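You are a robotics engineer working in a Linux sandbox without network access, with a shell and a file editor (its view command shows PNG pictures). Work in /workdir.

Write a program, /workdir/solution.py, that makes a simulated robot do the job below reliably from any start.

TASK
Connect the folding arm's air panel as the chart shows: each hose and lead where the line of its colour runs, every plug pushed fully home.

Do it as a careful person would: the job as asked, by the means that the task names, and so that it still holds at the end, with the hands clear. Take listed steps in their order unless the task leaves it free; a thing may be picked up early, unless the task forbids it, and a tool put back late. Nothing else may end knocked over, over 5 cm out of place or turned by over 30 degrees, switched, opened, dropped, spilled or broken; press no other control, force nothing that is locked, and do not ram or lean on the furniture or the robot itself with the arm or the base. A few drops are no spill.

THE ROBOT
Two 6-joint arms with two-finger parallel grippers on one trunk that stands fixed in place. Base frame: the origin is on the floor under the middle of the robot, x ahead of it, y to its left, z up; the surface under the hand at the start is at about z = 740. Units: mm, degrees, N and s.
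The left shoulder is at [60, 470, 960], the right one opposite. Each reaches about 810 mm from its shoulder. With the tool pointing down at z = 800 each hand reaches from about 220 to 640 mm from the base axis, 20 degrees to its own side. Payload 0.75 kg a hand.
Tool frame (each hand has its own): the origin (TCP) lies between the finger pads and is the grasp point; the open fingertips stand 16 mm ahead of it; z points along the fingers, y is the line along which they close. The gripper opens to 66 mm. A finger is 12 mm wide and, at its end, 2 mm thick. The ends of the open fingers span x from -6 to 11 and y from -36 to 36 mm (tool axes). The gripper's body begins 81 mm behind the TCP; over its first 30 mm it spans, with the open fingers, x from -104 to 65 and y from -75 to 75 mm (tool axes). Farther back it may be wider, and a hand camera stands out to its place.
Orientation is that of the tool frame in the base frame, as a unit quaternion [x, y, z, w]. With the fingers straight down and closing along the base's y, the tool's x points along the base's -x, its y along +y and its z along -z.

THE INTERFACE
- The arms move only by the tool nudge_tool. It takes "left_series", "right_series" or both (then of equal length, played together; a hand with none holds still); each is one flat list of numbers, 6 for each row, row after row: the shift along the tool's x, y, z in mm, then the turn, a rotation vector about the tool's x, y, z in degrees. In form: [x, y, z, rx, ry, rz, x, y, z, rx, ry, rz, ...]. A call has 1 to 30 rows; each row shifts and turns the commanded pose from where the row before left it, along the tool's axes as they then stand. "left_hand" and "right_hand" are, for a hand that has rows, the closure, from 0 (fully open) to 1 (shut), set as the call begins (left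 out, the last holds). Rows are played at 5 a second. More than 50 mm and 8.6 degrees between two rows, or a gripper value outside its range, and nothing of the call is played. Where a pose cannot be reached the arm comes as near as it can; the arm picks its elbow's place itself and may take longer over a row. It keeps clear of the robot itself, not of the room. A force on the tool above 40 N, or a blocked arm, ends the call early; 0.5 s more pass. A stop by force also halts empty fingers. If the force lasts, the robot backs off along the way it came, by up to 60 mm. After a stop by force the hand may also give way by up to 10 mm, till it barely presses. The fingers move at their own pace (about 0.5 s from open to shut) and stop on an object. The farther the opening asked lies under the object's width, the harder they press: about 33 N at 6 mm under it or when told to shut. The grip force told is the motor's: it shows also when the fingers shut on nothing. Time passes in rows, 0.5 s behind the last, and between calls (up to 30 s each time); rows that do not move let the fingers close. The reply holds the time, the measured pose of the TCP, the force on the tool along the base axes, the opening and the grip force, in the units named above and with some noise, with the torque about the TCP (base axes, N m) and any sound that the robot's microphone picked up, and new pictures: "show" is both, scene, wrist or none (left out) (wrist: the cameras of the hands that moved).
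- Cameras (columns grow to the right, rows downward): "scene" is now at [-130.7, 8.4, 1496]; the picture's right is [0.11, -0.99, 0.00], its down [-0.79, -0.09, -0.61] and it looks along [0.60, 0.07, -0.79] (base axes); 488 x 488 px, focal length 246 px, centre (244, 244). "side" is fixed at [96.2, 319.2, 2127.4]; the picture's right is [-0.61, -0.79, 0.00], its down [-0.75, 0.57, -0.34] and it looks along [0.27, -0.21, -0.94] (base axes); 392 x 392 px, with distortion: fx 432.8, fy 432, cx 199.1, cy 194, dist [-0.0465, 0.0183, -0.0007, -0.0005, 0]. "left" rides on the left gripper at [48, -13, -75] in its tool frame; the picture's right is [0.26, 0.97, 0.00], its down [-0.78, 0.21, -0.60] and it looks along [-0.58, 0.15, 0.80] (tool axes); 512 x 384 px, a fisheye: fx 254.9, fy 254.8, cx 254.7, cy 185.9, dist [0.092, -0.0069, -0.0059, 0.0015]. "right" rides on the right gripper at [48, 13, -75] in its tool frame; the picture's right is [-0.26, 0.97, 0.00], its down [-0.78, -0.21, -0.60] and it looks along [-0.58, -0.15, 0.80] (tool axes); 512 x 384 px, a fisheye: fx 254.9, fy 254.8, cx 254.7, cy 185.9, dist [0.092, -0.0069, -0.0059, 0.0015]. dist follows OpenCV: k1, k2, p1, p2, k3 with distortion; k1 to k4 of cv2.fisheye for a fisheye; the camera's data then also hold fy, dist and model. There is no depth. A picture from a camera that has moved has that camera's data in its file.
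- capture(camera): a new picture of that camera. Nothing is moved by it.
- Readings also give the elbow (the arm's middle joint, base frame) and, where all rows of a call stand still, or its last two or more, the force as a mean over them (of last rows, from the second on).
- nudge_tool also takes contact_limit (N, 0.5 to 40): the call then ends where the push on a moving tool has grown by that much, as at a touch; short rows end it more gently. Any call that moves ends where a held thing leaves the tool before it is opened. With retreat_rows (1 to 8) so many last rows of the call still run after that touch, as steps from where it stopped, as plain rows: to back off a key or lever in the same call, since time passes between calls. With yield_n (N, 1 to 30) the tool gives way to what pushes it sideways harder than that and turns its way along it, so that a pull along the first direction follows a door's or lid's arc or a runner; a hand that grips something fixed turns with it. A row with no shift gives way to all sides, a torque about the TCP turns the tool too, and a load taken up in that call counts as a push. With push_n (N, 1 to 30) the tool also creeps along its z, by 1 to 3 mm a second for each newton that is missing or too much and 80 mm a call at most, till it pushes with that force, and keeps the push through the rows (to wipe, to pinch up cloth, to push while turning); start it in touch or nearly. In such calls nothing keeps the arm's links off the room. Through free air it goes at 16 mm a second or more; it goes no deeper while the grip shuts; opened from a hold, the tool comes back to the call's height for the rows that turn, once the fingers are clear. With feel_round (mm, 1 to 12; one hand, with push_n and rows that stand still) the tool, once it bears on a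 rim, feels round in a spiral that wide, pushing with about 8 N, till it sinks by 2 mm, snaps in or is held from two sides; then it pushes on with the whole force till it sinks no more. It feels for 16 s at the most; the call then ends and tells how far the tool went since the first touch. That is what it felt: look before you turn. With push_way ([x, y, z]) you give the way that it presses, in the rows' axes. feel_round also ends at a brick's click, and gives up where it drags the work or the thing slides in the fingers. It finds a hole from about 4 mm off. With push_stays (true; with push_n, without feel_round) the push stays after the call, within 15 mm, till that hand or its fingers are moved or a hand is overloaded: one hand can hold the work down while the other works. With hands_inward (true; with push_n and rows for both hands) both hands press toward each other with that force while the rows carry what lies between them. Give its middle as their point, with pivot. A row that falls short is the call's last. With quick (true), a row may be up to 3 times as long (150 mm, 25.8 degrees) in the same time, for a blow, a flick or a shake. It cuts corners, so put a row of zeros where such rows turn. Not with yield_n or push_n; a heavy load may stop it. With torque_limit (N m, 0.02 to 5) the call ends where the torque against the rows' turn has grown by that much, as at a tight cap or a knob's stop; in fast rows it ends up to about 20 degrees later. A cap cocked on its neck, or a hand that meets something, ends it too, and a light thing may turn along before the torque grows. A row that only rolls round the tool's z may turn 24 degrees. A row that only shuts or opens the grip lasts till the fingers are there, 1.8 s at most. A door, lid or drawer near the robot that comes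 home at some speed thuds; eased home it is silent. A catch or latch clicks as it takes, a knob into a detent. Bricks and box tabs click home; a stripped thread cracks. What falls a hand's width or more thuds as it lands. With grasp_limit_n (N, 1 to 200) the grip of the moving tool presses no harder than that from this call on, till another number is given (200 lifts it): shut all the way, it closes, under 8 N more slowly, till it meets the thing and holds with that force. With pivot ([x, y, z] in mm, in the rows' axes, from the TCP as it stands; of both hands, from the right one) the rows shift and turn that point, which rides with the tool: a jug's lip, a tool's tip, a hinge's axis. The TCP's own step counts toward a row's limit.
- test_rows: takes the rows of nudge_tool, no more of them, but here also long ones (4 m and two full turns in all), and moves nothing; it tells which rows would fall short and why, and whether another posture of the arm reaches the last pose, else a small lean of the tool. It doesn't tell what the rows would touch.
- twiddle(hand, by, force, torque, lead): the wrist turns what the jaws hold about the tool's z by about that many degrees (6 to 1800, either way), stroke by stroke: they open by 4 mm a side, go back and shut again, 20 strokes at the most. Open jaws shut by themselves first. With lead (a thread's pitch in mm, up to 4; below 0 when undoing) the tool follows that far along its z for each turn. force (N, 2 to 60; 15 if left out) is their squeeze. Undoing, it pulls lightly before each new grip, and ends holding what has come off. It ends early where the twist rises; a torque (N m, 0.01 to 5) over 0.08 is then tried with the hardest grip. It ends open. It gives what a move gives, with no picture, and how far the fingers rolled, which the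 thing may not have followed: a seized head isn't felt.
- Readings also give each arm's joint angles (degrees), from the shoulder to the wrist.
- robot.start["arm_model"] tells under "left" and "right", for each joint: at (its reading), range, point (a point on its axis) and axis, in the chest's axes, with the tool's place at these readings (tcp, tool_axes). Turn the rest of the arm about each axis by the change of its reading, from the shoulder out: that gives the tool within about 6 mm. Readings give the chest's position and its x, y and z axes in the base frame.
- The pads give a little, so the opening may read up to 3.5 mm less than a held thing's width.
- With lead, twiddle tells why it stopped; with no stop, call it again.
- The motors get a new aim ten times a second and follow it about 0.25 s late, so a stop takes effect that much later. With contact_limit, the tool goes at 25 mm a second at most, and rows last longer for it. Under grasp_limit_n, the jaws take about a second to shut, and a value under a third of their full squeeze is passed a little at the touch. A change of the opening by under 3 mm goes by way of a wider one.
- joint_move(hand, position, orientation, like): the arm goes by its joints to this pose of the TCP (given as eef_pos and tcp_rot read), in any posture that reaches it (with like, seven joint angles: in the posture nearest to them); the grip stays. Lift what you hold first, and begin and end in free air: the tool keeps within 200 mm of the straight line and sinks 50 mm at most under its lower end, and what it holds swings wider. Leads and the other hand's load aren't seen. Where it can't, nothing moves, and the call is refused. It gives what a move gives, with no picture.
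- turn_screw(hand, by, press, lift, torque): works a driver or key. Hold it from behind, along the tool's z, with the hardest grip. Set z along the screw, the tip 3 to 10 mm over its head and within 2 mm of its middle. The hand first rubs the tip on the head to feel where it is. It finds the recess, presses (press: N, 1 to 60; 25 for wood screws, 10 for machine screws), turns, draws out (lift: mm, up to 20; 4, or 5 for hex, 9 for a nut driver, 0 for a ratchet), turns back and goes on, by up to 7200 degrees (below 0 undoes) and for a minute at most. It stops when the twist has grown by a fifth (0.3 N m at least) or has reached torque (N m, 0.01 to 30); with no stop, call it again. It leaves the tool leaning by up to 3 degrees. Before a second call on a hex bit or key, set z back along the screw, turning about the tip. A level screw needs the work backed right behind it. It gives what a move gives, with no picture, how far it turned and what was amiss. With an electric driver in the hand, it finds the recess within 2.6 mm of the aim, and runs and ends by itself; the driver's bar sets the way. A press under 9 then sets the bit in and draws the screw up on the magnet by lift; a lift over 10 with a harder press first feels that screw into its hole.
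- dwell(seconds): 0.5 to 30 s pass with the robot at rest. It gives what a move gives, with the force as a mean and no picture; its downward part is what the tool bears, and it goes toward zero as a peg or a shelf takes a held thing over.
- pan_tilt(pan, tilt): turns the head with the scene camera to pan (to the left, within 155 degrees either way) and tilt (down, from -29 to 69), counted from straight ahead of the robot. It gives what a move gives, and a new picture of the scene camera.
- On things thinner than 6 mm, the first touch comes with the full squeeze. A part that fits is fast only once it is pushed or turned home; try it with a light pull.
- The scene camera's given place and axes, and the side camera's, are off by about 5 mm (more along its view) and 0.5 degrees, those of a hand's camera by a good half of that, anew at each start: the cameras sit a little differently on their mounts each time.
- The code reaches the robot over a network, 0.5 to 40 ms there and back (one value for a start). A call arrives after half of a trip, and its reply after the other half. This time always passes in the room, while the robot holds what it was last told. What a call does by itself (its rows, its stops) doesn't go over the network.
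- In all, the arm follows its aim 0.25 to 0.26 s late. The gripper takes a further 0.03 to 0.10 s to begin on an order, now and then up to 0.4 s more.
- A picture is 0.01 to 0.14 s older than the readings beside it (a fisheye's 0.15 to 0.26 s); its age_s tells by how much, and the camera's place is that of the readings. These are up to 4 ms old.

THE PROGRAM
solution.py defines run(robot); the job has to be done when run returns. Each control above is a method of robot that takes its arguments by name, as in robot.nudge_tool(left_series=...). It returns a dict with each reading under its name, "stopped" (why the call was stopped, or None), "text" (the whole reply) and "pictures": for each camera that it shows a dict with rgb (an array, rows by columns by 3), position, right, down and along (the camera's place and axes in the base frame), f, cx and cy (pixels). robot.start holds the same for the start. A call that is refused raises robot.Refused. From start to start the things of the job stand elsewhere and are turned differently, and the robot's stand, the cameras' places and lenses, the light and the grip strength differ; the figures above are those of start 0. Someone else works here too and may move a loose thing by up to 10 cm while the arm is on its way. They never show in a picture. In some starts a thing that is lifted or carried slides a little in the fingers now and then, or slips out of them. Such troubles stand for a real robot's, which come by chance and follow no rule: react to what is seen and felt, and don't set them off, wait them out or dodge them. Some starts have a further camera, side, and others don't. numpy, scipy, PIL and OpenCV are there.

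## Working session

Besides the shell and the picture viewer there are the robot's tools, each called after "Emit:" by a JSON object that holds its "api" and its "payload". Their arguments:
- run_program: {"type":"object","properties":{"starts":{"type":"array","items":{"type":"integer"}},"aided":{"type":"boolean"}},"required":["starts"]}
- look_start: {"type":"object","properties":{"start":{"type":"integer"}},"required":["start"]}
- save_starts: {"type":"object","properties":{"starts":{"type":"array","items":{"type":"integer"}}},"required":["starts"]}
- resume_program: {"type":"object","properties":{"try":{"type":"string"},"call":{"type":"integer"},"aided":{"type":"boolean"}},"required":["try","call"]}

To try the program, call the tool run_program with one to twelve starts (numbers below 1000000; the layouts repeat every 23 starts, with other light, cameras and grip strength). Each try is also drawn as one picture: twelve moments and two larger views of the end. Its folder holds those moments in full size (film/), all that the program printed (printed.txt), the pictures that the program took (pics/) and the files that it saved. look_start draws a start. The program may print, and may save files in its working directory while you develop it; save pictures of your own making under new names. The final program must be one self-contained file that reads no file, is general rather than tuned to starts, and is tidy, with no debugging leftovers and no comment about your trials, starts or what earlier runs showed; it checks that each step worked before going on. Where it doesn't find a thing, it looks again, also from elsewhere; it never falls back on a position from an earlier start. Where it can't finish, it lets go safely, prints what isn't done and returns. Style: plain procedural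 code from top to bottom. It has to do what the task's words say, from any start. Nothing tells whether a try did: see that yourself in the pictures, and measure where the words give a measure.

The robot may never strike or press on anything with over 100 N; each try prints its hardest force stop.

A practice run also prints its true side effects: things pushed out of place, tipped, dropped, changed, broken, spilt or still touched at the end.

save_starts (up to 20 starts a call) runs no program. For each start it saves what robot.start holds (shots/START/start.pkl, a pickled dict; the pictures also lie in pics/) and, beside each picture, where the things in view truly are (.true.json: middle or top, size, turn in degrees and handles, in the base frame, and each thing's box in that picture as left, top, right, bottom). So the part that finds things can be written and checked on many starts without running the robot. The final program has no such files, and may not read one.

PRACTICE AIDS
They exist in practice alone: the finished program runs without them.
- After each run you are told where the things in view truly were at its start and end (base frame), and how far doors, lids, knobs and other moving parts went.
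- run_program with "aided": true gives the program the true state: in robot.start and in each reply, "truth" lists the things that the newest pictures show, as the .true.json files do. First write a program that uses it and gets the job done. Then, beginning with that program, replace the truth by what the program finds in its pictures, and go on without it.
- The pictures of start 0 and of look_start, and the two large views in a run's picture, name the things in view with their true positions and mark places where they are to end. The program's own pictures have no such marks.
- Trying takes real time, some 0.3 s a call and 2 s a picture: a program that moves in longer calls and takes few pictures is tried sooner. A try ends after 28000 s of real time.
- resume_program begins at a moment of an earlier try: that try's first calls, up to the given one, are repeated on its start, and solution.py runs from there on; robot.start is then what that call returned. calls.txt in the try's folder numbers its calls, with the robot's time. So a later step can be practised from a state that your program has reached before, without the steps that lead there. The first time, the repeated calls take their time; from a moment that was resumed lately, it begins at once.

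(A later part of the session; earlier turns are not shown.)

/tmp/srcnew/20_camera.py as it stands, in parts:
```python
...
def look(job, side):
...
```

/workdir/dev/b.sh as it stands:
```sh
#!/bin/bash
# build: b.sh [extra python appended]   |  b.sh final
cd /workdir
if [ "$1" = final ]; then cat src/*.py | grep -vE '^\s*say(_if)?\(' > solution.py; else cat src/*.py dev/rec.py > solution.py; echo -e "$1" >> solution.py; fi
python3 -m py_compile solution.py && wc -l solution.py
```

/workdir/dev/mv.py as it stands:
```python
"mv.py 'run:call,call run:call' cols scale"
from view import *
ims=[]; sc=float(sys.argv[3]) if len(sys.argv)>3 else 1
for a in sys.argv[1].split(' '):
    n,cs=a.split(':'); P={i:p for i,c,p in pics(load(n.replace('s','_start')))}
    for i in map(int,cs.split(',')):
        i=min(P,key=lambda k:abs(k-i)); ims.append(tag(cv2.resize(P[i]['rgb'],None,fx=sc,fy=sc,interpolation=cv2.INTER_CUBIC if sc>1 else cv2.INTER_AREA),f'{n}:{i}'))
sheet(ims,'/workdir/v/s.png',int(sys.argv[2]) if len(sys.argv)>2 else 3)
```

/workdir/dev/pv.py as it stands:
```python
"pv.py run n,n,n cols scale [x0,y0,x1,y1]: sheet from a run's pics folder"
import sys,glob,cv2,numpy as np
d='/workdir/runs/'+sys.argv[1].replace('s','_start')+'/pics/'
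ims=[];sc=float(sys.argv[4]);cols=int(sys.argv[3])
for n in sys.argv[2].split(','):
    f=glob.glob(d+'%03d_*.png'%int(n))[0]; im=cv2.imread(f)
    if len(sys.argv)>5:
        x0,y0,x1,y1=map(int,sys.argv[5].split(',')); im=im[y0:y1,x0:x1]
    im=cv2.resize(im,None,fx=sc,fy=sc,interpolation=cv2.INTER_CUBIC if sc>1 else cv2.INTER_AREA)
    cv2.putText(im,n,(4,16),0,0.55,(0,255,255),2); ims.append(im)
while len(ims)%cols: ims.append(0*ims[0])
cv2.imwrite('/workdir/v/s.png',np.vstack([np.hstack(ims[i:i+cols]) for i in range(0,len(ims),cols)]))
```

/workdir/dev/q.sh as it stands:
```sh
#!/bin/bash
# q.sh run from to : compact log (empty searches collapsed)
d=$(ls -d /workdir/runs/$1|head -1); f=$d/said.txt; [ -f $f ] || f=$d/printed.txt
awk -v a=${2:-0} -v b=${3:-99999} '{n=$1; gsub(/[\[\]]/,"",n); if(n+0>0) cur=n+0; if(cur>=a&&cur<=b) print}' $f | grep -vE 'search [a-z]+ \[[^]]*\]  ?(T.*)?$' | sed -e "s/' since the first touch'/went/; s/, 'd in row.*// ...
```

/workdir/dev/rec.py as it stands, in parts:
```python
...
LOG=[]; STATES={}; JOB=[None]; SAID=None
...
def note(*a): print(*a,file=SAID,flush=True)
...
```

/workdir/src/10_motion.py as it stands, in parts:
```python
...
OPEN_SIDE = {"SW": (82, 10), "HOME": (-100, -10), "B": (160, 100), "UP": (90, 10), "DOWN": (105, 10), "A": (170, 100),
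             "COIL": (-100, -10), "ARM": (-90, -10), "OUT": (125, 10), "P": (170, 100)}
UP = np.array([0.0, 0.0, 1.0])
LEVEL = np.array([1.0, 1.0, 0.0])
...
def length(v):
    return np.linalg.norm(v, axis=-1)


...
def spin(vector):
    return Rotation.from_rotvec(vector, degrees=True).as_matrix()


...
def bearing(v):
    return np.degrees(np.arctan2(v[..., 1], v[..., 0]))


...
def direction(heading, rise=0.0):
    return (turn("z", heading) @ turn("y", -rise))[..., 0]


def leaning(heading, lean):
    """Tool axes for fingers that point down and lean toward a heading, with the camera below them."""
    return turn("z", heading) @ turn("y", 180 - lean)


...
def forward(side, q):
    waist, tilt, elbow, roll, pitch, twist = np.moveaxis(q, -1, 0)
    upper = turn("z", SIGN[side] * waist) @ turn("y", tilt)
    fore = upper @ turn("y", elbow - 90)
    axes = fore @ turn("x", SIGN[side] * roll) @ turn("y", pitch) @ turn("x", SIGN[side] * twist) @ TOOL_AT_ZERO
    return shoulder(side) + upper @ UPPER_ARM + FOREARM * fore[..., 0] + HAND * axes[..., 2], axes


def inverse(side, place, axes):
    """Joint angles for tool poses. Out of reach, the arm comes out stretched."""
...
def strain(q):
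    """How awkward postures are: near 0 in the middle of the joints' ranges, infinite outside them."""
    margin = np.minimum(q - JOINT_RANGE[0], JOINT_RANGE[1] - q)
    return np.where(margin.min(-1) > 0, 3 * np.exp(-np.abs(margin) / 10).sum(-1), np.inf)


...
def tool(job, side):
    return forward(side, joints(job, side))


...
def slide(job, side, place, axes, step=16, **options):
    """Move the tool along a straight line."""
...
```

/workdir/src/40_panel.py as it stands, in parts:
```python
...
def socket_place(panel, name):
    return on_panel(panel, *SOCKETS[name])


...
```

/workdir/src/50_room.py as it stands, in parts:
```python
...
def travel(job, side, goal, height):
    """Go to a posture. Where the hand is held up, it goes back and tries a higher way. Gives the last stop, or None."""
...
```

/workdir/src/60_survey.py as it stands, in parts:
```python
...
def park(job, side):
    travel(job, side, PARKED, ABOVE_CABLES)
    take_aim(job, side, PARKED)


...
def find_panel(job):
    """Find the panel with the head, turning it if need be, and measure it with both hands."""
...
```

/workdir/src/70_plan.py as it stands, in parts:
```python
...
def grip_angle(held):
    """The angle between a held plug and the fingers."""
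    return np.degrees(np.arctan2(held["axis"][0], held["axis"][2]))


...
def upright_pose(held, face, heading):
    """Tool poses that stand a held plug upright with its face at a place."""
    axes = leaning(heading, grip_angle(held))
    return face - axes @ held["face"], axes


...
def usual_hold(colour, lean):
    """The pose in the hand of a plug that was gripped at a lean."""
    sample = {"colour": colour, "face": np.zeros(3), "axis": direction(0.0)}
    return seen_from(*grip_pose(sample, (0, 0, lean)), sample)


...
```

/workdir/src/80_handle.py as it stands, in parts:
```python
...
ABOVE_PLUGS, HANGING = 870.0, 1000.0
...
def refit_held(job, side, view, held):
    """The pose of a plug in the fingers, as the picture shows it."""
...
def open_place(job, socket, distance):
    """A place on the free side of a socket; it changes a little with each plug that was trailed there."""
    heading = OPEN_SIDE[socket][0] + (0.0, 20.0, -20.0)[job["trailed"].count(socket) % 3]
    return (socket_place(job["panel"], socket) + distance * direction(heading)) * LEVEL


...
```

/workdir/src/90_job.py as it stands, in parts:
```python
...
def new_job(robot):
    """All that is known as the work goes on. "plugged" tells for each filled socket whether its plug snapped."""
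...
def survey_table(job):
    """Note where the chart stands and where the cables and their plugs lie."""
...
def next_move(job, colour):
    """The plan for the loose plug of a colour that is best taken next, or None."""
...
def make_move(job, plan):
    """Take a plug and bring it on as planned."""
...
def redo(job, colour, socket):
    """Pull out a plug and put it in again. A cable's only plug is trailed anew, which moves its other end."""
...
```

```bash
cd /workdir/dev; for s in HOME A UP; do echo "== $s"; for d in ../runs/02[146]_start*; do echo -n "$(basename $d | sed 's/_start/s/') "; grep -m1 -E "PLAN .* $s [0-9]" $d/said.txt | awk '{print $3,$4,$5,$8,$9}' | cut -c4- | sed -E 's/\.[0-9],/,/g; s/\.[0-9] h/ h/'; done | paste - - -; done 2>&1 | cut -c1-170; grep -h -m1 trail ../runs/026_start7*/said.txt
```

```text
== HOME
021s10 646,359,746 h93 r1 16.5 left	021s15 586,219,745 h-91 r1 38.3 left	021s17 640,302,747 h121 r-1 29.7 left
021s2 555,347,745 h128 r-0 16.0 left	021s20 543,412,745 h132 r-2 10.2 left	021s22 624,256,746 h112 r-1 34.4 left
021s5 572,347,746 h124 r-1 35.5 left	021s6 679,326,745 h92 r-1 27.0 left	021s7 565,358,746 h123 r1 16.0 left
021s8 586,366,745 h116 r-3 14.3 left	024s46 524,318,746 h180 r-1 10.0 left	024s47 596,345,746 h106 r0 35.2 left
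024s49 582,383,746 h114 r-1 13.7 left	024s50 601,359,745 h102 r0 16.1 left	024s55 555,361,746 h119 r-3 12.7 left
024s57 593,362,746 h119 r-0 17.3 left	024s58 559,314,745 h129 r-4 19.5 left	024s59 559,331,746 h127 r-0 17.1 left
024s60 590,364,746 h106 r0 15.7 left	024s62 568,368,746 h125 r-1 14.8 left	024s64 538,345,746 h130 r1 14.7 left
024s65 638,379,745 h99 r-0 13.6 left	026s70 602,353,746 h102 r0 40.8 left	026s71 553,347,746 h126 r-2 14.0 left
026s74 591,317,746 h115 r-1 20.9 left	026s75 579,339,746 h125 r-1 17.6 left	026s76 528,350,745 h138 r-1 13.8 left
026s77 576,345,746 h116 r0 16.3 left	026s79 576,361,746 h117 r1 15.8 left	026s84 591,201,745 h-92 r-2 41.2 left
026s86 566,355,745 h123 r-0 15.4 left	026s89 572,429,746 h119 r2 12.4 left	026s90 649,262,745 h90 r-2 47.1 left
026s91 624,248,746 h140 r-2 36.1 left		
== A
021s10 452,339,747 h162 r-0 3.1 left	021s15 544,75,788 h118 r-23 19.7 left	021s17 525,291,746 h160 r1 9.4 left
021s2 554,410,746 h133 r-1 5.1 left	021s20 539,467,747 h124 r-0 3.5 left	021s22 546,279,748 h122 r-0 9.5 left
021s5 534,280,746 h169 r1 10.2 left	021s6 724,365,746 h26 r-2 12.5 left	021s7 684,377,747 h29 r-1 2.7 left
021s8 529,433,747 h126 r0 3.5 left	024s46 500,219,770 h151 r19 17.1 left	024s47 425,319,746 h68 r-1 2.0 left
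024s49 607,437,748 h102 r-1 4.1 left	024s50 476,298,746 h170 r-1 4.0 left	024s55 572,409,748 h115 r-0 4.7 left
024s57 613,259,747 h160 r0 19.6 left	024s58 436,320,747 h165 r1 3.0 left	024s59 488,374,747 h144 r-1 3.4 left
024s60 488,375,747 h139 r0 3.5 left	024s62 488,364,746 h148 r-2 3.4 left	024s64 500,394,746 h145 r1 3.8 left
024s65 532,382,746 h130 r-1 4.6 left	026s70 468,279,746 h-179 r0 4.1 left	026s71 374,345,747 h160 r-1 1.7 left
026s74 652,254,747 h-31 r-0 3.7 left	026s75 549,376,747 h139 r1 7.0 left	026s76 493,400,746 h138 r1 3.3 left
026s77 497,383,746 h138 r-2 3.3 left	026s79 454,349,747 h154 r1 3.1 left	026s84 565,55,794 h-134 r-31 13.1 left
026s86 555,380,747 h126 r0 6.1 left	026s89 492,435,747 h145 r0 3.1 left	026s90 667,261,747 h28 r-0 9.9 left
026s91 475,269,746 h148 r1 6.3 left		
== UP
021s10 358,7,747 h160 r0 17.3 left	021s15 281,107,748 h121 r-1 5.8 right	021s17 392,-48,746 h-103 r0 25.3 left
021s2 401,-47,746 h-104 r1 24.6 left	021s20 405,-49,746 h-97 r-1 17.7 left	021s22 388,-114,747 h-116 r1 17.9 left
021s5 384,1,753 h163 r-31 5.0 left	021s6 371,-6,747 h-133 r-0 9.5 left	021s7 397,-140,747 h-102 r1 17.0 left
021s8 371,43,747 h-153 r-1 11.5 left	024s46 398,-72,746 h-98 r-5 16.9 left	024s47 376,232,747 h114 r1 7.3 left
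024s49 372,-165,747 h-121 r-0 14.6 left	024s50 269,179,747 h146 r1 4.1 left	024s55 395,-75,747 h-105 r-0 23.9 left
024s57 403,-30,746 h-103 r-2 23.7 left	024s58 388,-109,746 h-95 r-5 13.3 left	024s59 400,-61,746 h-104 r1 24.3 left
024s60 377,-35,747 h-125 r-1 13.6 left	024s62 224,130,747 h164 r-1 2.9 left	024s64 395,-12,746 h-106 r2 23.4 left
024s65 388,-8,747 h-112 r1 17.9 left	026s70 328,159,746 h128 r0 5.3 left	026s71 358,-82,747 h-124 r-2 7.7 left
026s74 399,-102,746 h-97 r-4 14.6 left	026s75 360,8,747 h-132 r0 7.1 left	026s76 397,-12,746 h-105 r0 22.7 left
026s77 399,220,747 h94 r0 8.3 left	026s79 396,-102,746 h-102 r-4 21.3 left	026s84 254,74,747 h130 r0 5.0 right
026s86 392,-45,747 h-104 r0 24.5 left	026s89 259,36,747 h116 r1 12.4 left	026s90 394,-91,747 h-110 r1 17.8 left
026s91 401,-154,746 h-102 r-1 16.1 right		
58  trail [615.8 359.5   0. ] 18.0 0.1532717470759497 0.51541452207241
59  trail [613.3 371.8   0. ] 24.0 0.15488168923800058 0.3748610156076715
58  trail [614.9 368.9   0. ] 18.0 0.16197373511937327 0.5589866056748292
57  trail [619.7 373.1   0. ] 24.0 0.13907662737663337 0.3838142695495097
57  trail [614.1 372.7   0. ] 18.0 0.16946910389236164 0.5901858647372553
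57  trail [616.7 373.2   0. ] 18.0 0.16564832237742827 0.5888462587952914
59  trail [613.5 367.8   0. ] 24.0 0.1478752811431521 0.34249979500261507
```

```bash
cd /workdir; grep -n dwell runs/027_start115/calls.txt | cut -d: -f2 | tr '\n' ';'; echo;  ls runs/027_start115/pics | grep png | sed 's/_left.png/l/; s/_right.png/r/' | tr '\n' ' '
```

```text
61 106.9 s dwell;152 234.6 s dwell;234 347.2 s dwell;286 429.2 s dwell;340 504.5 s dwell;399 593.4 s dwell;458 677.8 s dwell;607 892.3 s dwell;713 1031.3 s dwell;779 1117.3 s dwell;
000l 000r 000_scene.png 000_side.png 003_scene.png 005l 007l 010l 012l 015l 017l 021r 023r 026r 028r 031r 033r 037r 040r 042r 047l 050l 052l 054l 057l 061l 063l 070l 078l 080l 099l 101l 103l 106l 116l 118l 121l 123l 129l 136l 141l 143l 145l 162r 166r 168r 174r 181r 183r 200l 203l 207l 213l 215l 217l 234l 252l 254l 256l 258l 264l 271l 273l 288l 290l 293l 295l 297l 299l 301l 303l 305l 308l 310l 312l 326l 328l 346l 348l 350l 352l 354l 356l 358l 360l 363l 365l 367l 369l 383l 385l 400l 403l 405l 407l 409l 411l 413l 415l 417l 419l 421l 426r 429r 433r 439r 445r 447r 460r 462r 465r 471r 473r 475r 491l 493l 495l 501l 506l 508l 521l 533l 547l 549l 551l 558l 560l 562l 578r 583l 585l 596r 600l 602l 604l 607l 609l 611l 613l 615l 617l 619l 621l 623l 625l 627l 629l 631l 633l 636l 640r 642r 644r 646r 660r 662r 680l 682l 684l 690l 692l 694l 707l 718l 732l 734l 736l 738l 740l 742l 744l 746l 749l 751l 753l 755l 769l 771l 785l 801l 803l 805l 807l 809l 811l 813l 815l 817l 819l 821l 823l 837l 839l 854l 856l 858l 864l 866l 868l 887r 891l 
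```

```bash
cd /workdir; python3 dev/pv.py 027s115 234,252,254,264,273,288,290,312,328,346,369,385,400,585,600,607,680,707,718,732,785,801,854,891 5 0.54
```

```text
(no output)
```

View /workdir/v/s.png

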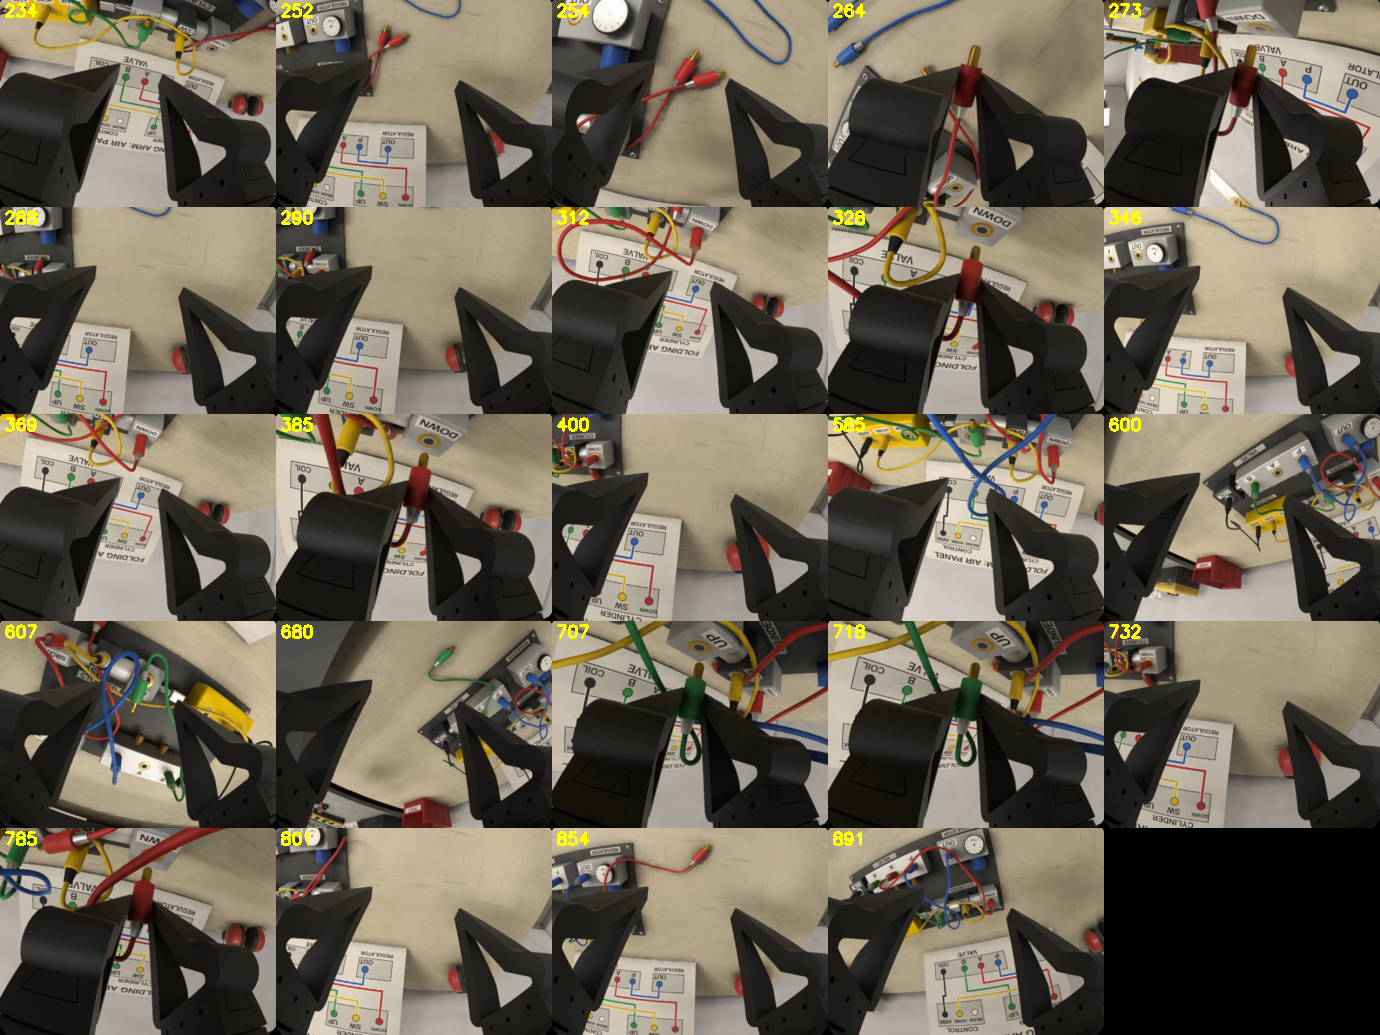

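```bash
cd /workdir/dev; for r in 026_start75 024_start46 026_start91; do echo == $r; ./q.sh $r 0 9999 170 | grep -B6 -A12 -m1 "plug in DOWN" | grep -vE "push|socket" ; done; wc -l ../runs/026_start75/calls.txt; tail -3 ../runs/026_start75/said.txt
```

```text
== 026_start75
168 search red [505. 313. 740.] red480.8,313.2,748.0 h-98 r0 s0.84 red528.0,306.7,748.3 h-99 r1 s0.74 T476,310,747/90 T523,303,747/90
168 PLAN red528.0,306.7,748.3 h-99 r1 s0.74 DOWN 3.1 left (0, 0, 45) straight None t 264.0
170 near red528.3,305.1,748.0 h-97 r1 s0.80 T476,310,747/90 T523,303,747/90
172 over red528.1,305.0,747.4 h-98 r0 s0.80
175 down [-1.3 1.3 0.7] F[-4. -1. 4.]
178 held along 24.9 perp -6.0 y 0.2 a 46.3 s0.79 o13.5 T522,304,793/90 Ta46
178 plug in DOWN left cost 1.4 8.0
178 trail [527.6 424.5 0. ] 24.0 0.18065153667219686 0.6150759545346518
183 held along 25.5 perp -6.2 y 0.8 a 46.1 s0.75 o13.5 T580,198,853/1
185 held along 25.3 perp -6.2 y 1.0 a 46.1 s0.78 o13.5 T582,199,826/1
188 dab [ 0.7 -1.2 3.6]
 [193] None {'heard': 'snap'}
203 search red [660. 420. 740.] red680.9,189.4,747.0 h-57 r-6 s0.63 T674,185,748/90 T579,200,796/2
== 024_start46
202 search red [494. 370. 740.] red479.6,343.7,746.8 h127 r-0 s0.70 red483.9,319.9,747.2 h159 r1 s0.64 T482,339,750/78 T487,314,747/90
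202 PLAN red483.9,319.9,747.2 h159 r1 s0.64 DOWN 11.4 left (38, 0, 22) straight None t 307.8
204 near red482.5,318.2,745.8 h159 r1 s0.69 T482,339,750/78 T487,314,747/90
207 over red482.9,317.8,747.4 h159 r0 s0.63
210 down [1.5 5.2 5.9] F[-5. 1. 0.]
213 held along 17.5 perp -14.9 y 0.8 a 65.3 s0.68 o13.6 T491,309,798/89 Ta67
213 plug in DOWN left cost 5.4 -44.0
213 trail [519.6 473.3 0. ] 30.0 0.23532048918949666 0.5712636363875921
 [214] None {'heard': 'thud'}
219 held along 16.7 perp -14.7 y 0.4 a 66.5 s0.70 o13.6 T575,253,843/4
221 held along 16.6 perp -14.7 y 0.3 a 67.0 s0.69 o13.6 T579,253,819/2
224 dab [-0.9 0.3 2.1]
 [230] None {'heard': 'snap'}
== 026_start91
199 search red [514. 191. 740.] red524.5,194.2,747.2 h-151 r0 s0.70 red556.2,168.0,747.6 h-118 r2 s0.68 T523,195,748/90 T555,169,748/90
199 PLAN red556.2,168.0,747.6 h-118 r2 s0.68 DOWN 6.4 left (20, 0, 45) straight None t 305.3
201 near red556.5,166.3,748.6 h-116 r-3 s0.75 T523,195,748/90 T555,169,748/90
204 over red556.0,166.7,750.0 h-116 r-4 s0.82
207 down [0.9 0.5 0.5] F[ 1. -1. 5.]
210 held along 22.4 perp -4.9 y 0.5 a 46.7 s0.77 o13.7 T556,170,800/89 Ta48
210 plug in DOWN left cost 2.1 4.0
210 trail [522.6 319.4 0. ] 18.0 0.10780486766664665 0.34709680381766217
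215 held along 21.3 perp -5.1 y -0.6 a 48.5 s0.80 o13.3 T578,98,849/2
217 held along 21.2 perp -4.9 y -0.6 a 48.4 s0.79 o13.3 T580,100,824/1
220 dab [-0.3 -0.2 3.5]
 [225] None {'heard': 'snap'}
231 search red [538. 261. 740.] red727.2,310.8,747.9 h57 r1 s0.72 T724,312,748/90 T580,100,796/1
456 ../runs/026_start75/calls.txt
440    push 19 7.1 [6.7, -1.7, 12.5] snap
452   ring ARM 0.54
452 CHECK set() False []
```

```bash
cd /workdir/dev; cat > x4.py <<'EOF'
def tell(job,side,col,label):
    job["reading"]=job["robot"].dwell(seconds=1.5)
    job["robot"].capture(camera="scene")
    T=[t for t in job['robot'].truth if t['name'].startswith(col)]
    pl=tool(job,side)[0]
    print(len(LOG)-1,label,'tool',pl.round(),' '.join('%s%s/%s'%(t['name'].split()[-1][0],(np.array(t['centre'])-pl*LEVEL).round(),t.get('tilt','')) for t in T))
def tilted(held,face,heading,toward,tilt):
    axes=spin(tilt*direction(toward+90.0))@leaning(heading,grip_angle(held))
    return face-axes@held["face"],axes
def exp(job):
    side,col,socket='left','red','DOWN'
    held=refit_held(job,side,look(job,side),usual_hold(col,45))
    place=open_place(job,socket,230)
    tell(job,side,col,'lifted')
    travel(job,side,inverse(side,*tilted(held,place+1000*UP,24,0,0)),1000); tell(job,side,col,'hang')
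    for toward,tilt in ((24,35),(65,40),(105,40),(105,0),(-70,40),(0,0),(105,45),(105,0)):
        print(slide(job,side,*tilted(held,place+1000*UP,24,toward,tilt))); tell(job,side,col,'tilt %d %d'%(toward,tilt))
RESUME=('026_start75',178,exp)
EOF
./b.sh "$(cat x4.py)"
```

```text
1623 solution.py
```

Emit:
{"api": "resume_program", "payload": {"try": "026_start75", "call": 178, "aided": true}}

```text
start 75: the program ran to its end; ended at 324 s after 30 calls; force stops 0; side effects: ap red hose b is still touched; picture: runs/028_start75/film.png
truly, at the start (base frame, mm): blue hose middle [305.0, 378.0, 743.0]; blue hose plug middle [345.0, 272.0, 747.0], turned -153.0 degrees; blue hose plug middle [385.0, 298.0, 747.0], turned -152.0 degrees; red hose middle [515.0, 416.0, 743.0]; red hose plug middle [476.0, 310.0, 747.0], turned -1.0 degrees; red hose plug middle [523.0, 303.0, 747.0], turned 1.0 degrees; green hose middle [430.0, -358.0, 744.0]; green hose plug middle [387.0, -253.0, 747.0], turned 15.0 degrees; green hose plug middle [430.0, -247.0, 748.0], turned -119.0 degrees; black lead middle [476.0, -338.0, 744.0]; black lead plug middle [533.0, -236.0, 746.0], turned -38.0 degrees; black lead plug middle [554.0, -274.0, 746.0], turned -31.0 degrees; yellow lead middle [599.0, 455.0, 743.0]; yellow lead plug middle [566.0, 350.0, 746.0], turned 132.0 degrees; yellow lead plug middle [614.0, 346.0, 746.0], turned 103.0 degrees
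truly, at the end (base frame, mm): blue hose middle [305.0, 378.0, 743.0]; blue hose plug middle [345.0, 272.0, 747.0], turned -153.0 degrees; blue hose plug middle [385.0, 298.0, 747.0], turned -152.0 degrees; red hose middle [500.0, 435.0, 945.0]; red hose plug middle [489.0, 426.0, 766.0], turned 117.0 degrees; red hose plug middle [450.0, 389.0, 1012.0], turned -160.0 degrees; green hose middle [536.0, 25.0, 877.0]; green hose plug middle [458.0, -24.0, 797.0], turned 99.0 degrees; green hose plug middle [580.0, 86.0, 802.0], turned -86.0 degrees; black lead middle [436.0, -167.0, 745.0]; black lead plug middle [529.0, -224.0, 748.0], turned 169.0 degrees; black lead plug middle [513.0, -235.0, 747.0], turned -133.0 degrees; yellow lead middle [643.0, 93.0, 803.0]; yellow lead plug middle [572.0, 16.0, 773.0], turned -87.0 degrees; yellow lead plug middle [580.0, 143.0, 799.0], turned -174.0 degrees
3 lifted tool [529. 320. 800.] h[-14.  95. 757.]/ p[-55. -10. 747.]/90 p[ -8. -15. 793.]/90
6 hang tool [ 449.  386. 1025.] h[ 49.  51. 946.]/ p[ 38.  40. 766.]/13 p[   1.    2. 1011.]/2
None
9 tilt 24 35 tool [ 463.  395. 1026.] h[ 64.  52. 933.]/ p[ 32.  37. 764.]/30 p[  -6.   -3. 1011.]/34
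None
12 tilt 65 40 tool [ 456.  405. 1021.] h[ 58.  64. 928.]/ p[ 36.  31. 762.]/37 p[  -2.   -8. 1008.]/40
None
15 tilt 105 40 tool [ 444.  404. 1019.] h[ 44.  71. 931.]/ p[ 42.  32. 763.]/35 p[   3.   -8. 1007.]/40
None
18 tilt 105 0 tool [ 449.  387. 1027.] h[ 49.  49. 946.]/ p[ 38.  39. 766.]/13 p[   1.    2. 1013.]/1
None
21 tilt -70 40 tool [ 455.  372. 1021.] h[ 65.  28. 940.]/ p[ 39.  50. 766.]/12 p[  -2.    9. 1010.]/39
None
24 tilt 0 0 tool [ 449.  389. 1023.] h[ 53.  48. 944.]/ p[ 40.  39. 766.]/16 p[   1.    2. 1009.]/0
None
27 tilt 105 45 tool [ 445.  407. 1018.] h[ 48.  69. 929.]/ p[ 44.  30. 762.]/37 p[   3.   -8. 1007.]/45
None
30 tilt 105 0 tool [ 449.  388. 1027.] h[ 51.  47. 945.]/ p[ 40.  38. 766.]/13 p[   1.    1. 1012.]/0
real 68 sim 323.9 None
```

```bash
cd /workdir/dev; cat > x5.py <<'EOF'
def tell(job,side,col,label,socket):
    job["robot"].capture(camera="scene")
    T=[t for t in job['robot'].truth if t['name'].startswith(col)]
    pl=tool(job,side)[0]; s=socket_place(job['panel'],socket)*LEVEL
    note('TELL',len(LOG)-1,label,'tool%d,%d,%d'%tuple(pl-s),' '.join('%s%d,%d,%d/%s'%(t['name'].split()[-1][0],*(np.array(t['centre'])-s),t.get('tilt','')) for t in T if length(np.array(t['centre'])-pl)>30 or 'plug' not in t['name']))
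def trail(job, side, held, socket):
    col=held['colour']
    tell(job,side,col,'lifted h%d'%bearing(tool(job,side)[1][:,2]),socket)
    place = open_place(job, socket, 230)
    job["hints"][held["colour"]] = open_place(job, socket, 170)
    job["trailed"].append(socket)
    headings = np.arange(-180.0, 180.0, 6.0)
    high, low = (inverse(side, *upright_pose(held, place + z * UP, headings)) for z in (HANGING, ABOVE_PLUGS + 10))
    best = np.argmin(strain(high).clip(0, 99) + strain(low).clip(0, 99) + ((headings - OPEN_SIDE[socket][1]) / 20)**2)
    stop = travel(job, side, high[best], HANGING)
    job["reading"] = job["robot"].dwell(seconds=1.5)
    tell(job,side,col,'hang',socket)
    stop=stop or slide(job, side, *forward(side, low[best]), step=22)
    tell(job,side,col,'low',socket)
    return stop
_push_home=push_home
def push_home(job, side, held, target, heading):
    tell(job,side,held['colour'],'over h%d'%heading,'DOWN')
    return _push_home(job, side, held, target, heading)
def _run(robot):
    job=new_job(robot); find_panel(job); survey_table(job)
    for _ in range(4):
        if 'DOWN' not in job['plugged']: make_move(job,next_move(job,'red'))
    tell(job,'left','red','END','DOWN')
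    for _ in range(2):
        redo(job,'red','DOWN'); tell(job,'left','red','END','DOWN')
    park(job,'left')
EOF
./b.sh "$(cat x5.py)"
```

```text
1637 solution.py
```

Emit:
{"api": "run_program", "payload": {"starts": [75,91,90,46,7,84], "aided": true}}

```text
start 75: the program ran to its end; ended at 206 s after 152 calls; force stops 0; side effects: none; picture: runs/029_start75/film.png
truly, at the start (base frame, mm): blue hose middle [305.0, 378.0, 743.0]; blue hose plug middle [345.0, 272.0, 747.0], turned -153.0 degrees; blue hose plug middle [385.0, 298.0, 747.0], turned -152.0 degrees; red hose middle [515.0, 416.0, 743.0]; red hose plug middle [476.0, 310.0, 747.0], turned -1.0 degrees; red hose plug middle [523.0, 303.0, 747.0], turned 1.0 degrees; green hose middle [430.0, -358.0, 744.0]; green hose plug middle [387.0, -253.0, 747.0], turned 15.0 degrees; green hose plug middle [430.0, -247.0, 748.0], turned -119.0 degrees; black lead middle [476.0, -338.0, 744.0]; black lead plug middle [533.0, -236.0, 746.0], turned -38.0 degrees; black lead plug middle [554.0, -274.0, 746.0], turned -31.0 degrees; yellow lead middle [599.0, 455.0, 743.0]; yellow lead plug middle [566.0, 350.0, 746.0], turned 132.0 degrees; yellow lead plug middle [614.0, 346.0, 746.0], turned 103.0 degrees
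truly, at the end (base frame, mm): blue hose middle [305.0, 378.0, 743.0]; blue hose plug middle [345.0, 272.0, 747.0], turned -153.0 degrees; blue hose plug middle [385.0, 298.0, 747.0], turned -152.0 degrees; red hose middle [630.0, 284.0, 779.0]; red hose plug middle [586.0, 441.0, 748.0], turned 20.0 degrees; red hose plug middle [580.0, 200.0, 796.0], turned -179.0 degrees; green hose middle [430.0, -358.0, 744.0]; green hose plug middle [387.0, -253.0, 747.0], turned 15.0 degrees; green hose plug middle [430.0, -247.0, 748.0], turned -119.0 degrees; black lead middle [476.0, -338.0, 744.0]; black lead plug middle [533.0, -236.0, 746.0], turned -38.0 degrees; black lead plug middle [554.0, -274.0, 746.0], turned -31.0 degrees; yellow lead middle [598.0, 453.0, 743.0]; yellow lead plug middle [567.0, 344.0, 747.0], turned 158.0 degrees; yellow lead plug middle [616.0, 346.0, 747.0], turned 17.0 degrees
real 202 sim 206.1 None

start 91: the program ran to its end; ended at 207 s after 157 calls; force stops 0; side effects: none; picture: runs/029_start91/film.png
truly, at the start (base frame, mm): blue hose middle [455.0, 315.0, 743.0]; blue hose plug middle [378.0, 232.0, 747.0], turned 143.0 degrees; blue hose plug middle [419.0, 208.0, 747.0], turned 144.0 degrees; red hose middle [572.0, 290.0, 744.0]; red hose plug middle [493.0, 210.0, 747.0], turned 146.0 degrees; red hose plug middle [534.0, 184.0, 747.0], turned 143.0 degrees; green hose middle [323.0, -289.0, 743.0]; green hose plug middle [300.0, -178.0, 747.0], turned 3.0 degrees; green hose plug middle [348.0, -179.0, 747.0], turned 9.0 degrees; black lead middle [697.0, -380.0, 743.0]; black lead plug middle [628.0, -294.0, 746.0], turned 34.0 degrees; black lead plug middle [671.0, -273.0, 746.0],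 turned 42.0 degrees; yellow lead middle [636.0, 350.0, 743.0]; yellow lead plug middle [592.0, 249.0, 746.0], turned 122.0 degrees; yellow lead plug middle [639.0, 239.0, 746.0], turned 99.0 degrees
truly, at the end (base frame, mm): blue hose middle [455.0, 315.0, 743.0]; blue hose plug middle [378.0, 232.0, 747.0], turned 143.0 degrees; blue hose plug middle [419.0, 208.0, 747.0], turned 144.0 degrees; red hose middle [652.0, 163.0, 787.0]; red hose plug middle [624.0, 318.0, 748.0], turned 22.0 degrees; red hose plug middle [580.0, 100.0, 796.0], turned 178.0 degrees; green hose middle [323.0, -289.0, 743.0]; green hose plug middle [300.0, -178.0, 747.0], turned 3.0 degrees; green hose plug middle [348.0, -179.0, 747.0], turned 9.0 degrees; black lead middle [697.0, -380.0, 743.0]; black lead plug middle [628.0, -294.0, 746.0], turned 34.0 degrees; black lead plug middle [671.0, -273.0, 746.0], turned 42.0 degrees; yellow lead middle [522.0, 255.0, 744.0]; yellow lead plug middle [584.0, 351.0, 747.0], turned 81.0 degrees; yellow lead plug middle [647.0, 257.0, 747.0], turned 90.0 degrees
real 207 sim 206.8 None

start 90: the program ran to its end; ended at 205 s after 156 calls; force stops 0; side effects: none; picture: runs/029_start90/film.png
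truly, at the start (base frame, mm): blue hose middle [399.0, 318.0, 743.0]; blue hose plug middle [390.0, 205.0, 747.0], turned -178.0 degrees; blue hose plug middle [438.0, 212.0, 747.0], turned -177.0 degrees; red hose middle [496.0, 339.0, 743.0]; red hose plug middle [482.0, 227.0, 747.0], turned 12.0 degrees; red hose plug middle [529.0, 231.0, 747.0], turned 14.0 degrees; green hose middle [295.0, -332.0, 743.0]; green hose plug middle [280.0, -220.0, 747.0], turned -1.0 degrees; green hose plug middle [328.0, -224.0, 747.0], turned 5.0 degrees; black lead middle [577.0, -405.0, 743.0]; black lead plug middle [542.0, -300.0, 746.0], turned 14.0 degrees; black lead plug middle [589.0, -295.0, 746.0], turned 22.0 degrees; yellow lead middle [585.0, 300.0, 743.0]; yellow lead plug middle [580.0, 190.0, 746.0], turned 147.0 degrees; yellow lead plug middle [627.0, 198.0, 746.0], turned 117.0 degrees
truly, at the end (base frame, mm): blue hose middle [399.0, 318.0, 743.0]; blue hose plug middle [390.0, 205.0, 747.0], turned -178.0 degrees; blue hose plug middle [438.0, 212.0, 747.0], turned -177.0 degrees; red hose middle [561.0, 195.0, 803.0]; red hose plug middle [622.0, 308.0, 748.0], turned -23.0 degrees; red hose plug middle [579.0, 100.0, 796.0], turned -167.0 degrees; green hose middle [295.0, -332.0, 743.0]; green hose plug middle [280.0, -220.0, 747.0], turned -1.0 degrees; green hose plug middle [328.0, -224.0, 747.0], turned 5.0 degrees; black lead middle [577.0, -405.0, 743.0]; black lead plug middle [542.0, -300.0, 746.0], turned 14.0 degrees; black lead plug middle [589.0, -295.0, 746.0], turned 22.0 degrees; yellow lead middle [584.0, 298.0, 743.0]; yellow lead plug middle [583.0, 190.0, 747.0], turned 167.0 degrees; yellow lead plug middle [626.0, 194.0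, 747.0], turned 99.0 degrees
real 194 sim 205.0 None

start 46: the program ran to its end; ended at 201 s after 150 calls; force stops 0; side effects: none; picture: runs/029_start46/film.png
truly, at the start (base frame, mm): blue hose middle [403.0, 392.0, 743.0]; blue hose plug middle [339.0, 300.0, 747.0], turned 150.0 degrees; blue hose plug middle [383.0, 281.0, 747.0], turned 149.0 degrees; red hose middle [471.0, 469.0, 746.0]; red hose plug middle [476.0, 354.0, 747.0], turned -168.0 degrees; red hose plug middle [517.0, 370.0, 747.0], turned -170.0 degrees; green hose middle [297.0, -237.0, 743.0]; green hose plug middle [342.0, -133.0, 747.0], turned -32.0 degrees; green hose plug middle [381.0, -162.0, 747.0], turned -27.0 degrees; black lead middle [647.0, -289.0, 743.0]; black lead plug middle [594.0, -192.0, 746.0], turned 24.0 degrees; black lead plug middle [640.0, -179.0, 746.0], turned 32.0 degrees; yellow lead middle [550.0, 445.0, 745.0]; yellow lead plug middle [591.0, 344.0, 746.0], turned 34.0 degrees; yellow lead plug middle [633.0, 370.0, 746.0], turned 35.0 degrees
truly, at the end (base frame, mm): blue hose middle [403.0, 392.0, 743.0]; blue hose plug middle [339.0, 300.0, 747.0], turned 150.0 degrees; blue hose plug middle [383.0, 281.0, 747.0], turned 149.0 degrees; red hose middle [622.0, 339.0, 779.0]; red hose plug middle [564.0, 486.0, 748.0], turned 27.0 degrees; red hose plug middle [580.0, 250.0, 796.0], turned -159.0 degrees; green hose middle [297.0, -237.0, 743.0]; green hose plug middle [342.0, -133.0, 747.0], turned -32.0 degrees; green hose plug middle [381.0, -162.0, 747.0], turned -27.0 degrees; black lead middle [647.0, -289.0, 743.0]; black lead plug middle [594.0, -192.0, 746.0], turned 24.0 degrees; black lead plug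 middle [640.0, -179.0, 746.0], turned 32.0 degrees; yellow lead middle [559.0, 446.0, 744.0]; yellow lead plug middle [611.0, 354.0, 747.0], turned -151.0 degrees; yellow lead plug middle [641.0, 381.0, 747.0], turned -46.0 degrees
real 196 sim 200.8 None

start 7: the program ran to its end; ended at 202 s after 151 calls; force stops 0; side effects: none; picture: runs/029_start7/film.png
truly, at the start (base frame, mm): blue hose middle [360.0, 406.0, 743.0]; blue hose plug middle [340.0, 295.0, 747.0], turned 176.0 degrees; blue hose plug middle [387.0, 296.0, 747.0], turned 179.0 degrees; red hose middle [452.0, 391.0, 743.0]; red hose plug middle [497.0, 287.0, 747.0], turned 41.0 degrees; red hose plug middle [536.0, 316.0, 747.0], turned 41.0 degrees; green hose middle [432.0, -302.0, 743.0]; green hose plug middle [419.0, -189.0, 747.0], turned 0.0 degrees; green hose plug middle [465.0, -195.0, 747.0], turned 4.0 degrees; black lead middle [506.0, -318.0, 743.0]; black lead plug middle [501.0, -209.0, 746.0], turned -4.0 degrees; black lead plug middle [548.0, -214.0, 746.0], turned 89.0 degrees; yellow lead middle [632.0, 437.0, 743.0]; yellow lead plug middle [597.0, 332.0, 746.0], turned 131.0 degrees; yellow lead plug middle [645.0, 328.0, 746.0], turned 102.0 degrees; chart middle [790.0, 167.0, 873.0], turned -95.0 degrees
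truly, at the end (base frame, mm): blue hose middle [360.0, 406.0, 743.0]; blue hose plug middle [340.0, 295.0, 747.0], turned 176.0 degrees; blue hose plug middle [387.0, 296.0, 747.0], turned 179.0 degrees; red hose middle [643.0, 263.0, 784.0]; red hose plug middle [575.0, 385.0, 748.0], turned 48.0 degrees; red hose plug middle [580.0, 200.0, 796.0], turned -168.0 degrees; green hose middle [432.0, -302.0, 743.0]; green hose plug middle [419.0, -189.0, 747.0], turned 0.0 degrees; green hose plug middle [465.0, -195.0, 747.0], turned 4.0 degrees; black lead middle [506.0, -318.0, 743.0]; black lead plug middle [501.0, -209.0, 746.0], turned -4.0 degrees; black lead plug middle [548.0, -214.0, 746.0], turned 89.0 degrees; yellow lead middle [634.0, 432.0, 743.0]; yellow lead plug middle [608.0, 322.0, 747.0], turned 169.0 degrees; yellow lead plug middle [645.0, 327.0, 747.0], turned -3.0 degrees
real 188 sim 201.5 None

start 84: the program ran to its end; ended at 200 s after 152 calls; force stops 0; side effects: none; picture: runs/029_start84/film.png
truly, at the start (base frame, mm): blue hose middle [446.0, 332.0, 743.0]; blue hose plug middle [391.0, 234.0, 747.0], turned 157.0 degrees; blue hose plug middle [437.0, 220.0, 747.0], turned 158.0 degrees; red hose middle [534.0, 366.0, 743.0]; red hose plug middle [493.0, 261.0, 747.0], turned 6.0 degrees; red hose plug middle [540.0, 253.0, 747.0], turned 1.0 degrees; green hose middle [333.0, -360.0, 743.0]; green hose plug middle [271.0, -267.0, 747.0], turned 25.0 degrees; green hose plug middle [316.0, -249.0, 747.0], turned 31.0 degrees; black lead middle [600.0, -438.0, 743.0]; black lead plug middle [554.0, -337.0, 746.0], turned 20.0 degrees; black lead plug middle [601.0, -327.0, 746.0], turned 28.0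 degrees; yellow lead middle [580.0, 298.0, 744.0]; yellow lead plug middle [600.0, 189.0, 746.0], turned -157.0 degrees; yellow lead plug middle [644.0, 208.0, 746.0], turned -158.0 degrees
truly, at the end (base frame, mm): blue hose middle [446.0, 332.0, 743.0]; blue hose plug middle [391.0, 234.0, 747.0], turned 157.0 degrees; blue hose plug middle [437.0, 220.0, 748.0], turned 154.0 degrees; red hose middle [655.0, 137.0, 778.0]; red hose plug middle [612.0, 260.0, 748.0], turned 61.0 degrees; red hose plug middle [579.0, 100.0, 796.0], turned 179.0 degrees; green hose middle [333.0, -360.0, 743.0]; green hose plug middle [271.0, -267.0, 747.0], turned 25.0 degrees; green hose plug middle [316.0, -249.0, 747.0], turned 31.0 degrees; black lead middle [600.0, -438.0, 743.0]; black lead plug middle [554.0, -337.0, 746.0], turned 20.0 degrees; black lead plug middle [601.0, -327.0, 746.0], turned 28.0 degrees; yellow lead middle [541.0, 274.0, 743.0]; yellow lead plug middle [601.0, 182.0, 747.0], turned -143.0 degrees; yellow lead plug middle [638.0, 218.0, 747.0], turned -139.0 degrees
real 199 sim 200.3 None
```

```bash
cd /workdir; cp old/v11_final.py solution.py; for s in 75 91 90 46 7 84; do echo == $s; grep TELL runs/029_start$s/said.txt | cut -d' ' -f3- | sed 's/tool[^ ]* //' | awk '{printf "%s | ",$0} /END/{print ""}' | sed -E 's/lifted (h[-0-9]+) [^|]*/\1 /; s/p0,0,796[^ ]*//; s/p-1,0,796[^ ]*//; s/\/ / /g'; done
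```

```text
== 75
h-98 | hang h-15,263,939 p-22,231,764/30 | low h-28,294,869 p-28,230,751/72 | over h12 h46,78,810 p-31,201,751/73 | END h47,77,794 p-31,201,751/73 p-8,-2,796/0 | 
h17 | hang h-73,231,944 p-61,223,765/23 | low h-98,254,862 p-55,191,750/75 | over h12 h44,52,788 p-3,191,748/90 | END h47,55,780 p-3,191,748/90 p-8,-2,797/0 | 
h18 | hang h62,252,932 p8,252,761/40 | low h87,267,855 p10,255,749/84 | over h12 h39,80,792 p-2,238,748/90 | END h41,81,779 p-2,238,748/90 p-8,-2,796/1 | 
== 91
h-103 | hang h-10,244,926 p-33,191,761/42 | low h-31,238,826 p-108,142,748/90 | over h4 h23,58,783 p-101,125,748/90 | END h26,63,774 p-101,123,748/90 p-3,0,797/1 | 
h11 | hang h-76,200,930 p-85,147,761/43 | low h-75,235,856 p-85,150,751/72 | over h4 h37,53,788 p-78,129,748/90 | END h38,57,776 p-78,129,748/90 p-4,0,796/2 | 
h9 | hang h88,257,941 p73,269,766/4 | low h101,291,874 p70,276,754/63 | over h4 h66,64,792 p39,218,749/85 | END h68,63,787 p40,218,748/86 p-3,0,796/1 | 
== 90
h-87 | hang h-4,269,947 p18,280,766/17 | low h-57,302,873 p4,286,751/72 | over h8 h56,76,807 p52,234,748/90 | END h57,77,801 p54,234,748/90 p-4,-8,796/1 | 
h13 | hang h-54,201,934 p18,188,761/43 | low h-76,243,858 p15,200,749/83 | over h8 h-23,80,833 p17,178,748/90 | END h-29,79,820 p17,178,748/90 p-5,-8,796/2 | 
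h13 | hang h50,274,935 p44,247,763/34 | low h40,296,863 p42,230,751/72 | over h8 h-14,87,823 p38,199,748/90 | END h-23,86,803 p37,199,748/90 p-5,-8,796/2 | 
== 46
h-79 | hang h-17,257,931 p-52,219,761/40 | low h-12,285,864 p-53,222,751/72 | over h32 h20,99,801 p-83,216,748/90 | END h22,100,786 p-83,216,748/90 p0,-1,796/1 | 
h22 | hang h-63,219,940 p-81,223,763/33 | low h-47,232,896 p-81,223,763/33 | over h16 h14,116,832 p-81,223,763/33 | END h15,117,816 p-81,223,763/33 p0,-1,797/1 | 
h23 | hang h44,270,926 p-24,253,761/42 | low h67,291,853 p-15,258,750/79 | over h16 h40,86,792 p-15,234,748/90 | END h42,87,779 p-15,234,748/90 p0,-1,796/1 | 
== 7
h-53 | hang h-17,275,946 p-19,269,766/15 | low h-58,303,882 p-34,270,755/59 | over h12 h-39,71,850 p10,136,751/72 | END h-41,69,842 p10,136,751/72 p-1,-7,796/2 | 
h18 | hang h-107,247,943 p-110,235,765/20 | low h-140,273,873 p-119,235,751/72 | over h12 h16,82,794 p-79,207,748/90 | END h20,86,785 p-80,206,748/90 p-1,-7,796/2 | 
h18 | hang h42,251,923 p2,190,759/48 | low h53,280,848 p6,198,749/84 | over h12 h59,54,799 p-5,177,748/88 | END h62,55,784 p-5,177,748/88 p0,-7,796/1 | 
== 84
h-101 | hang h-22,239,928 p-73,198,760/44 | low h-12,267,853 p-79,199,750/76 | over h4 h19,82,793 p-88,195,748/90 | END h23,86,777 p-88,195,748/90 p2,2,796/1 | 
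h9 | hang h-71,229,939 p-88,214,764/29 | low h-68,263,869 p-90,221,751/72 | over h4 h-8,139,818 p-90,221,751/72 | END h56,64,778 p-29,173,748/90 p1,2,797/2 | 
h9 | hang h57,226,917 p18,160,755/61 | low h65,259,832 p24,165,751/104 | over h4 h73,41,786 p34,162,748/90 | END h77,39,778 p34,162,748/90 p1,2,796/2 | 
```

```bash
cd /workdir/dev; python3 mv.py "026s75:178,183,185,197,203 026s91:210,215,217,229,231 026s90:205,210,212,224,226 024s46:213,219,221,235,237" 5 0.54
```

```text
(no output)
```

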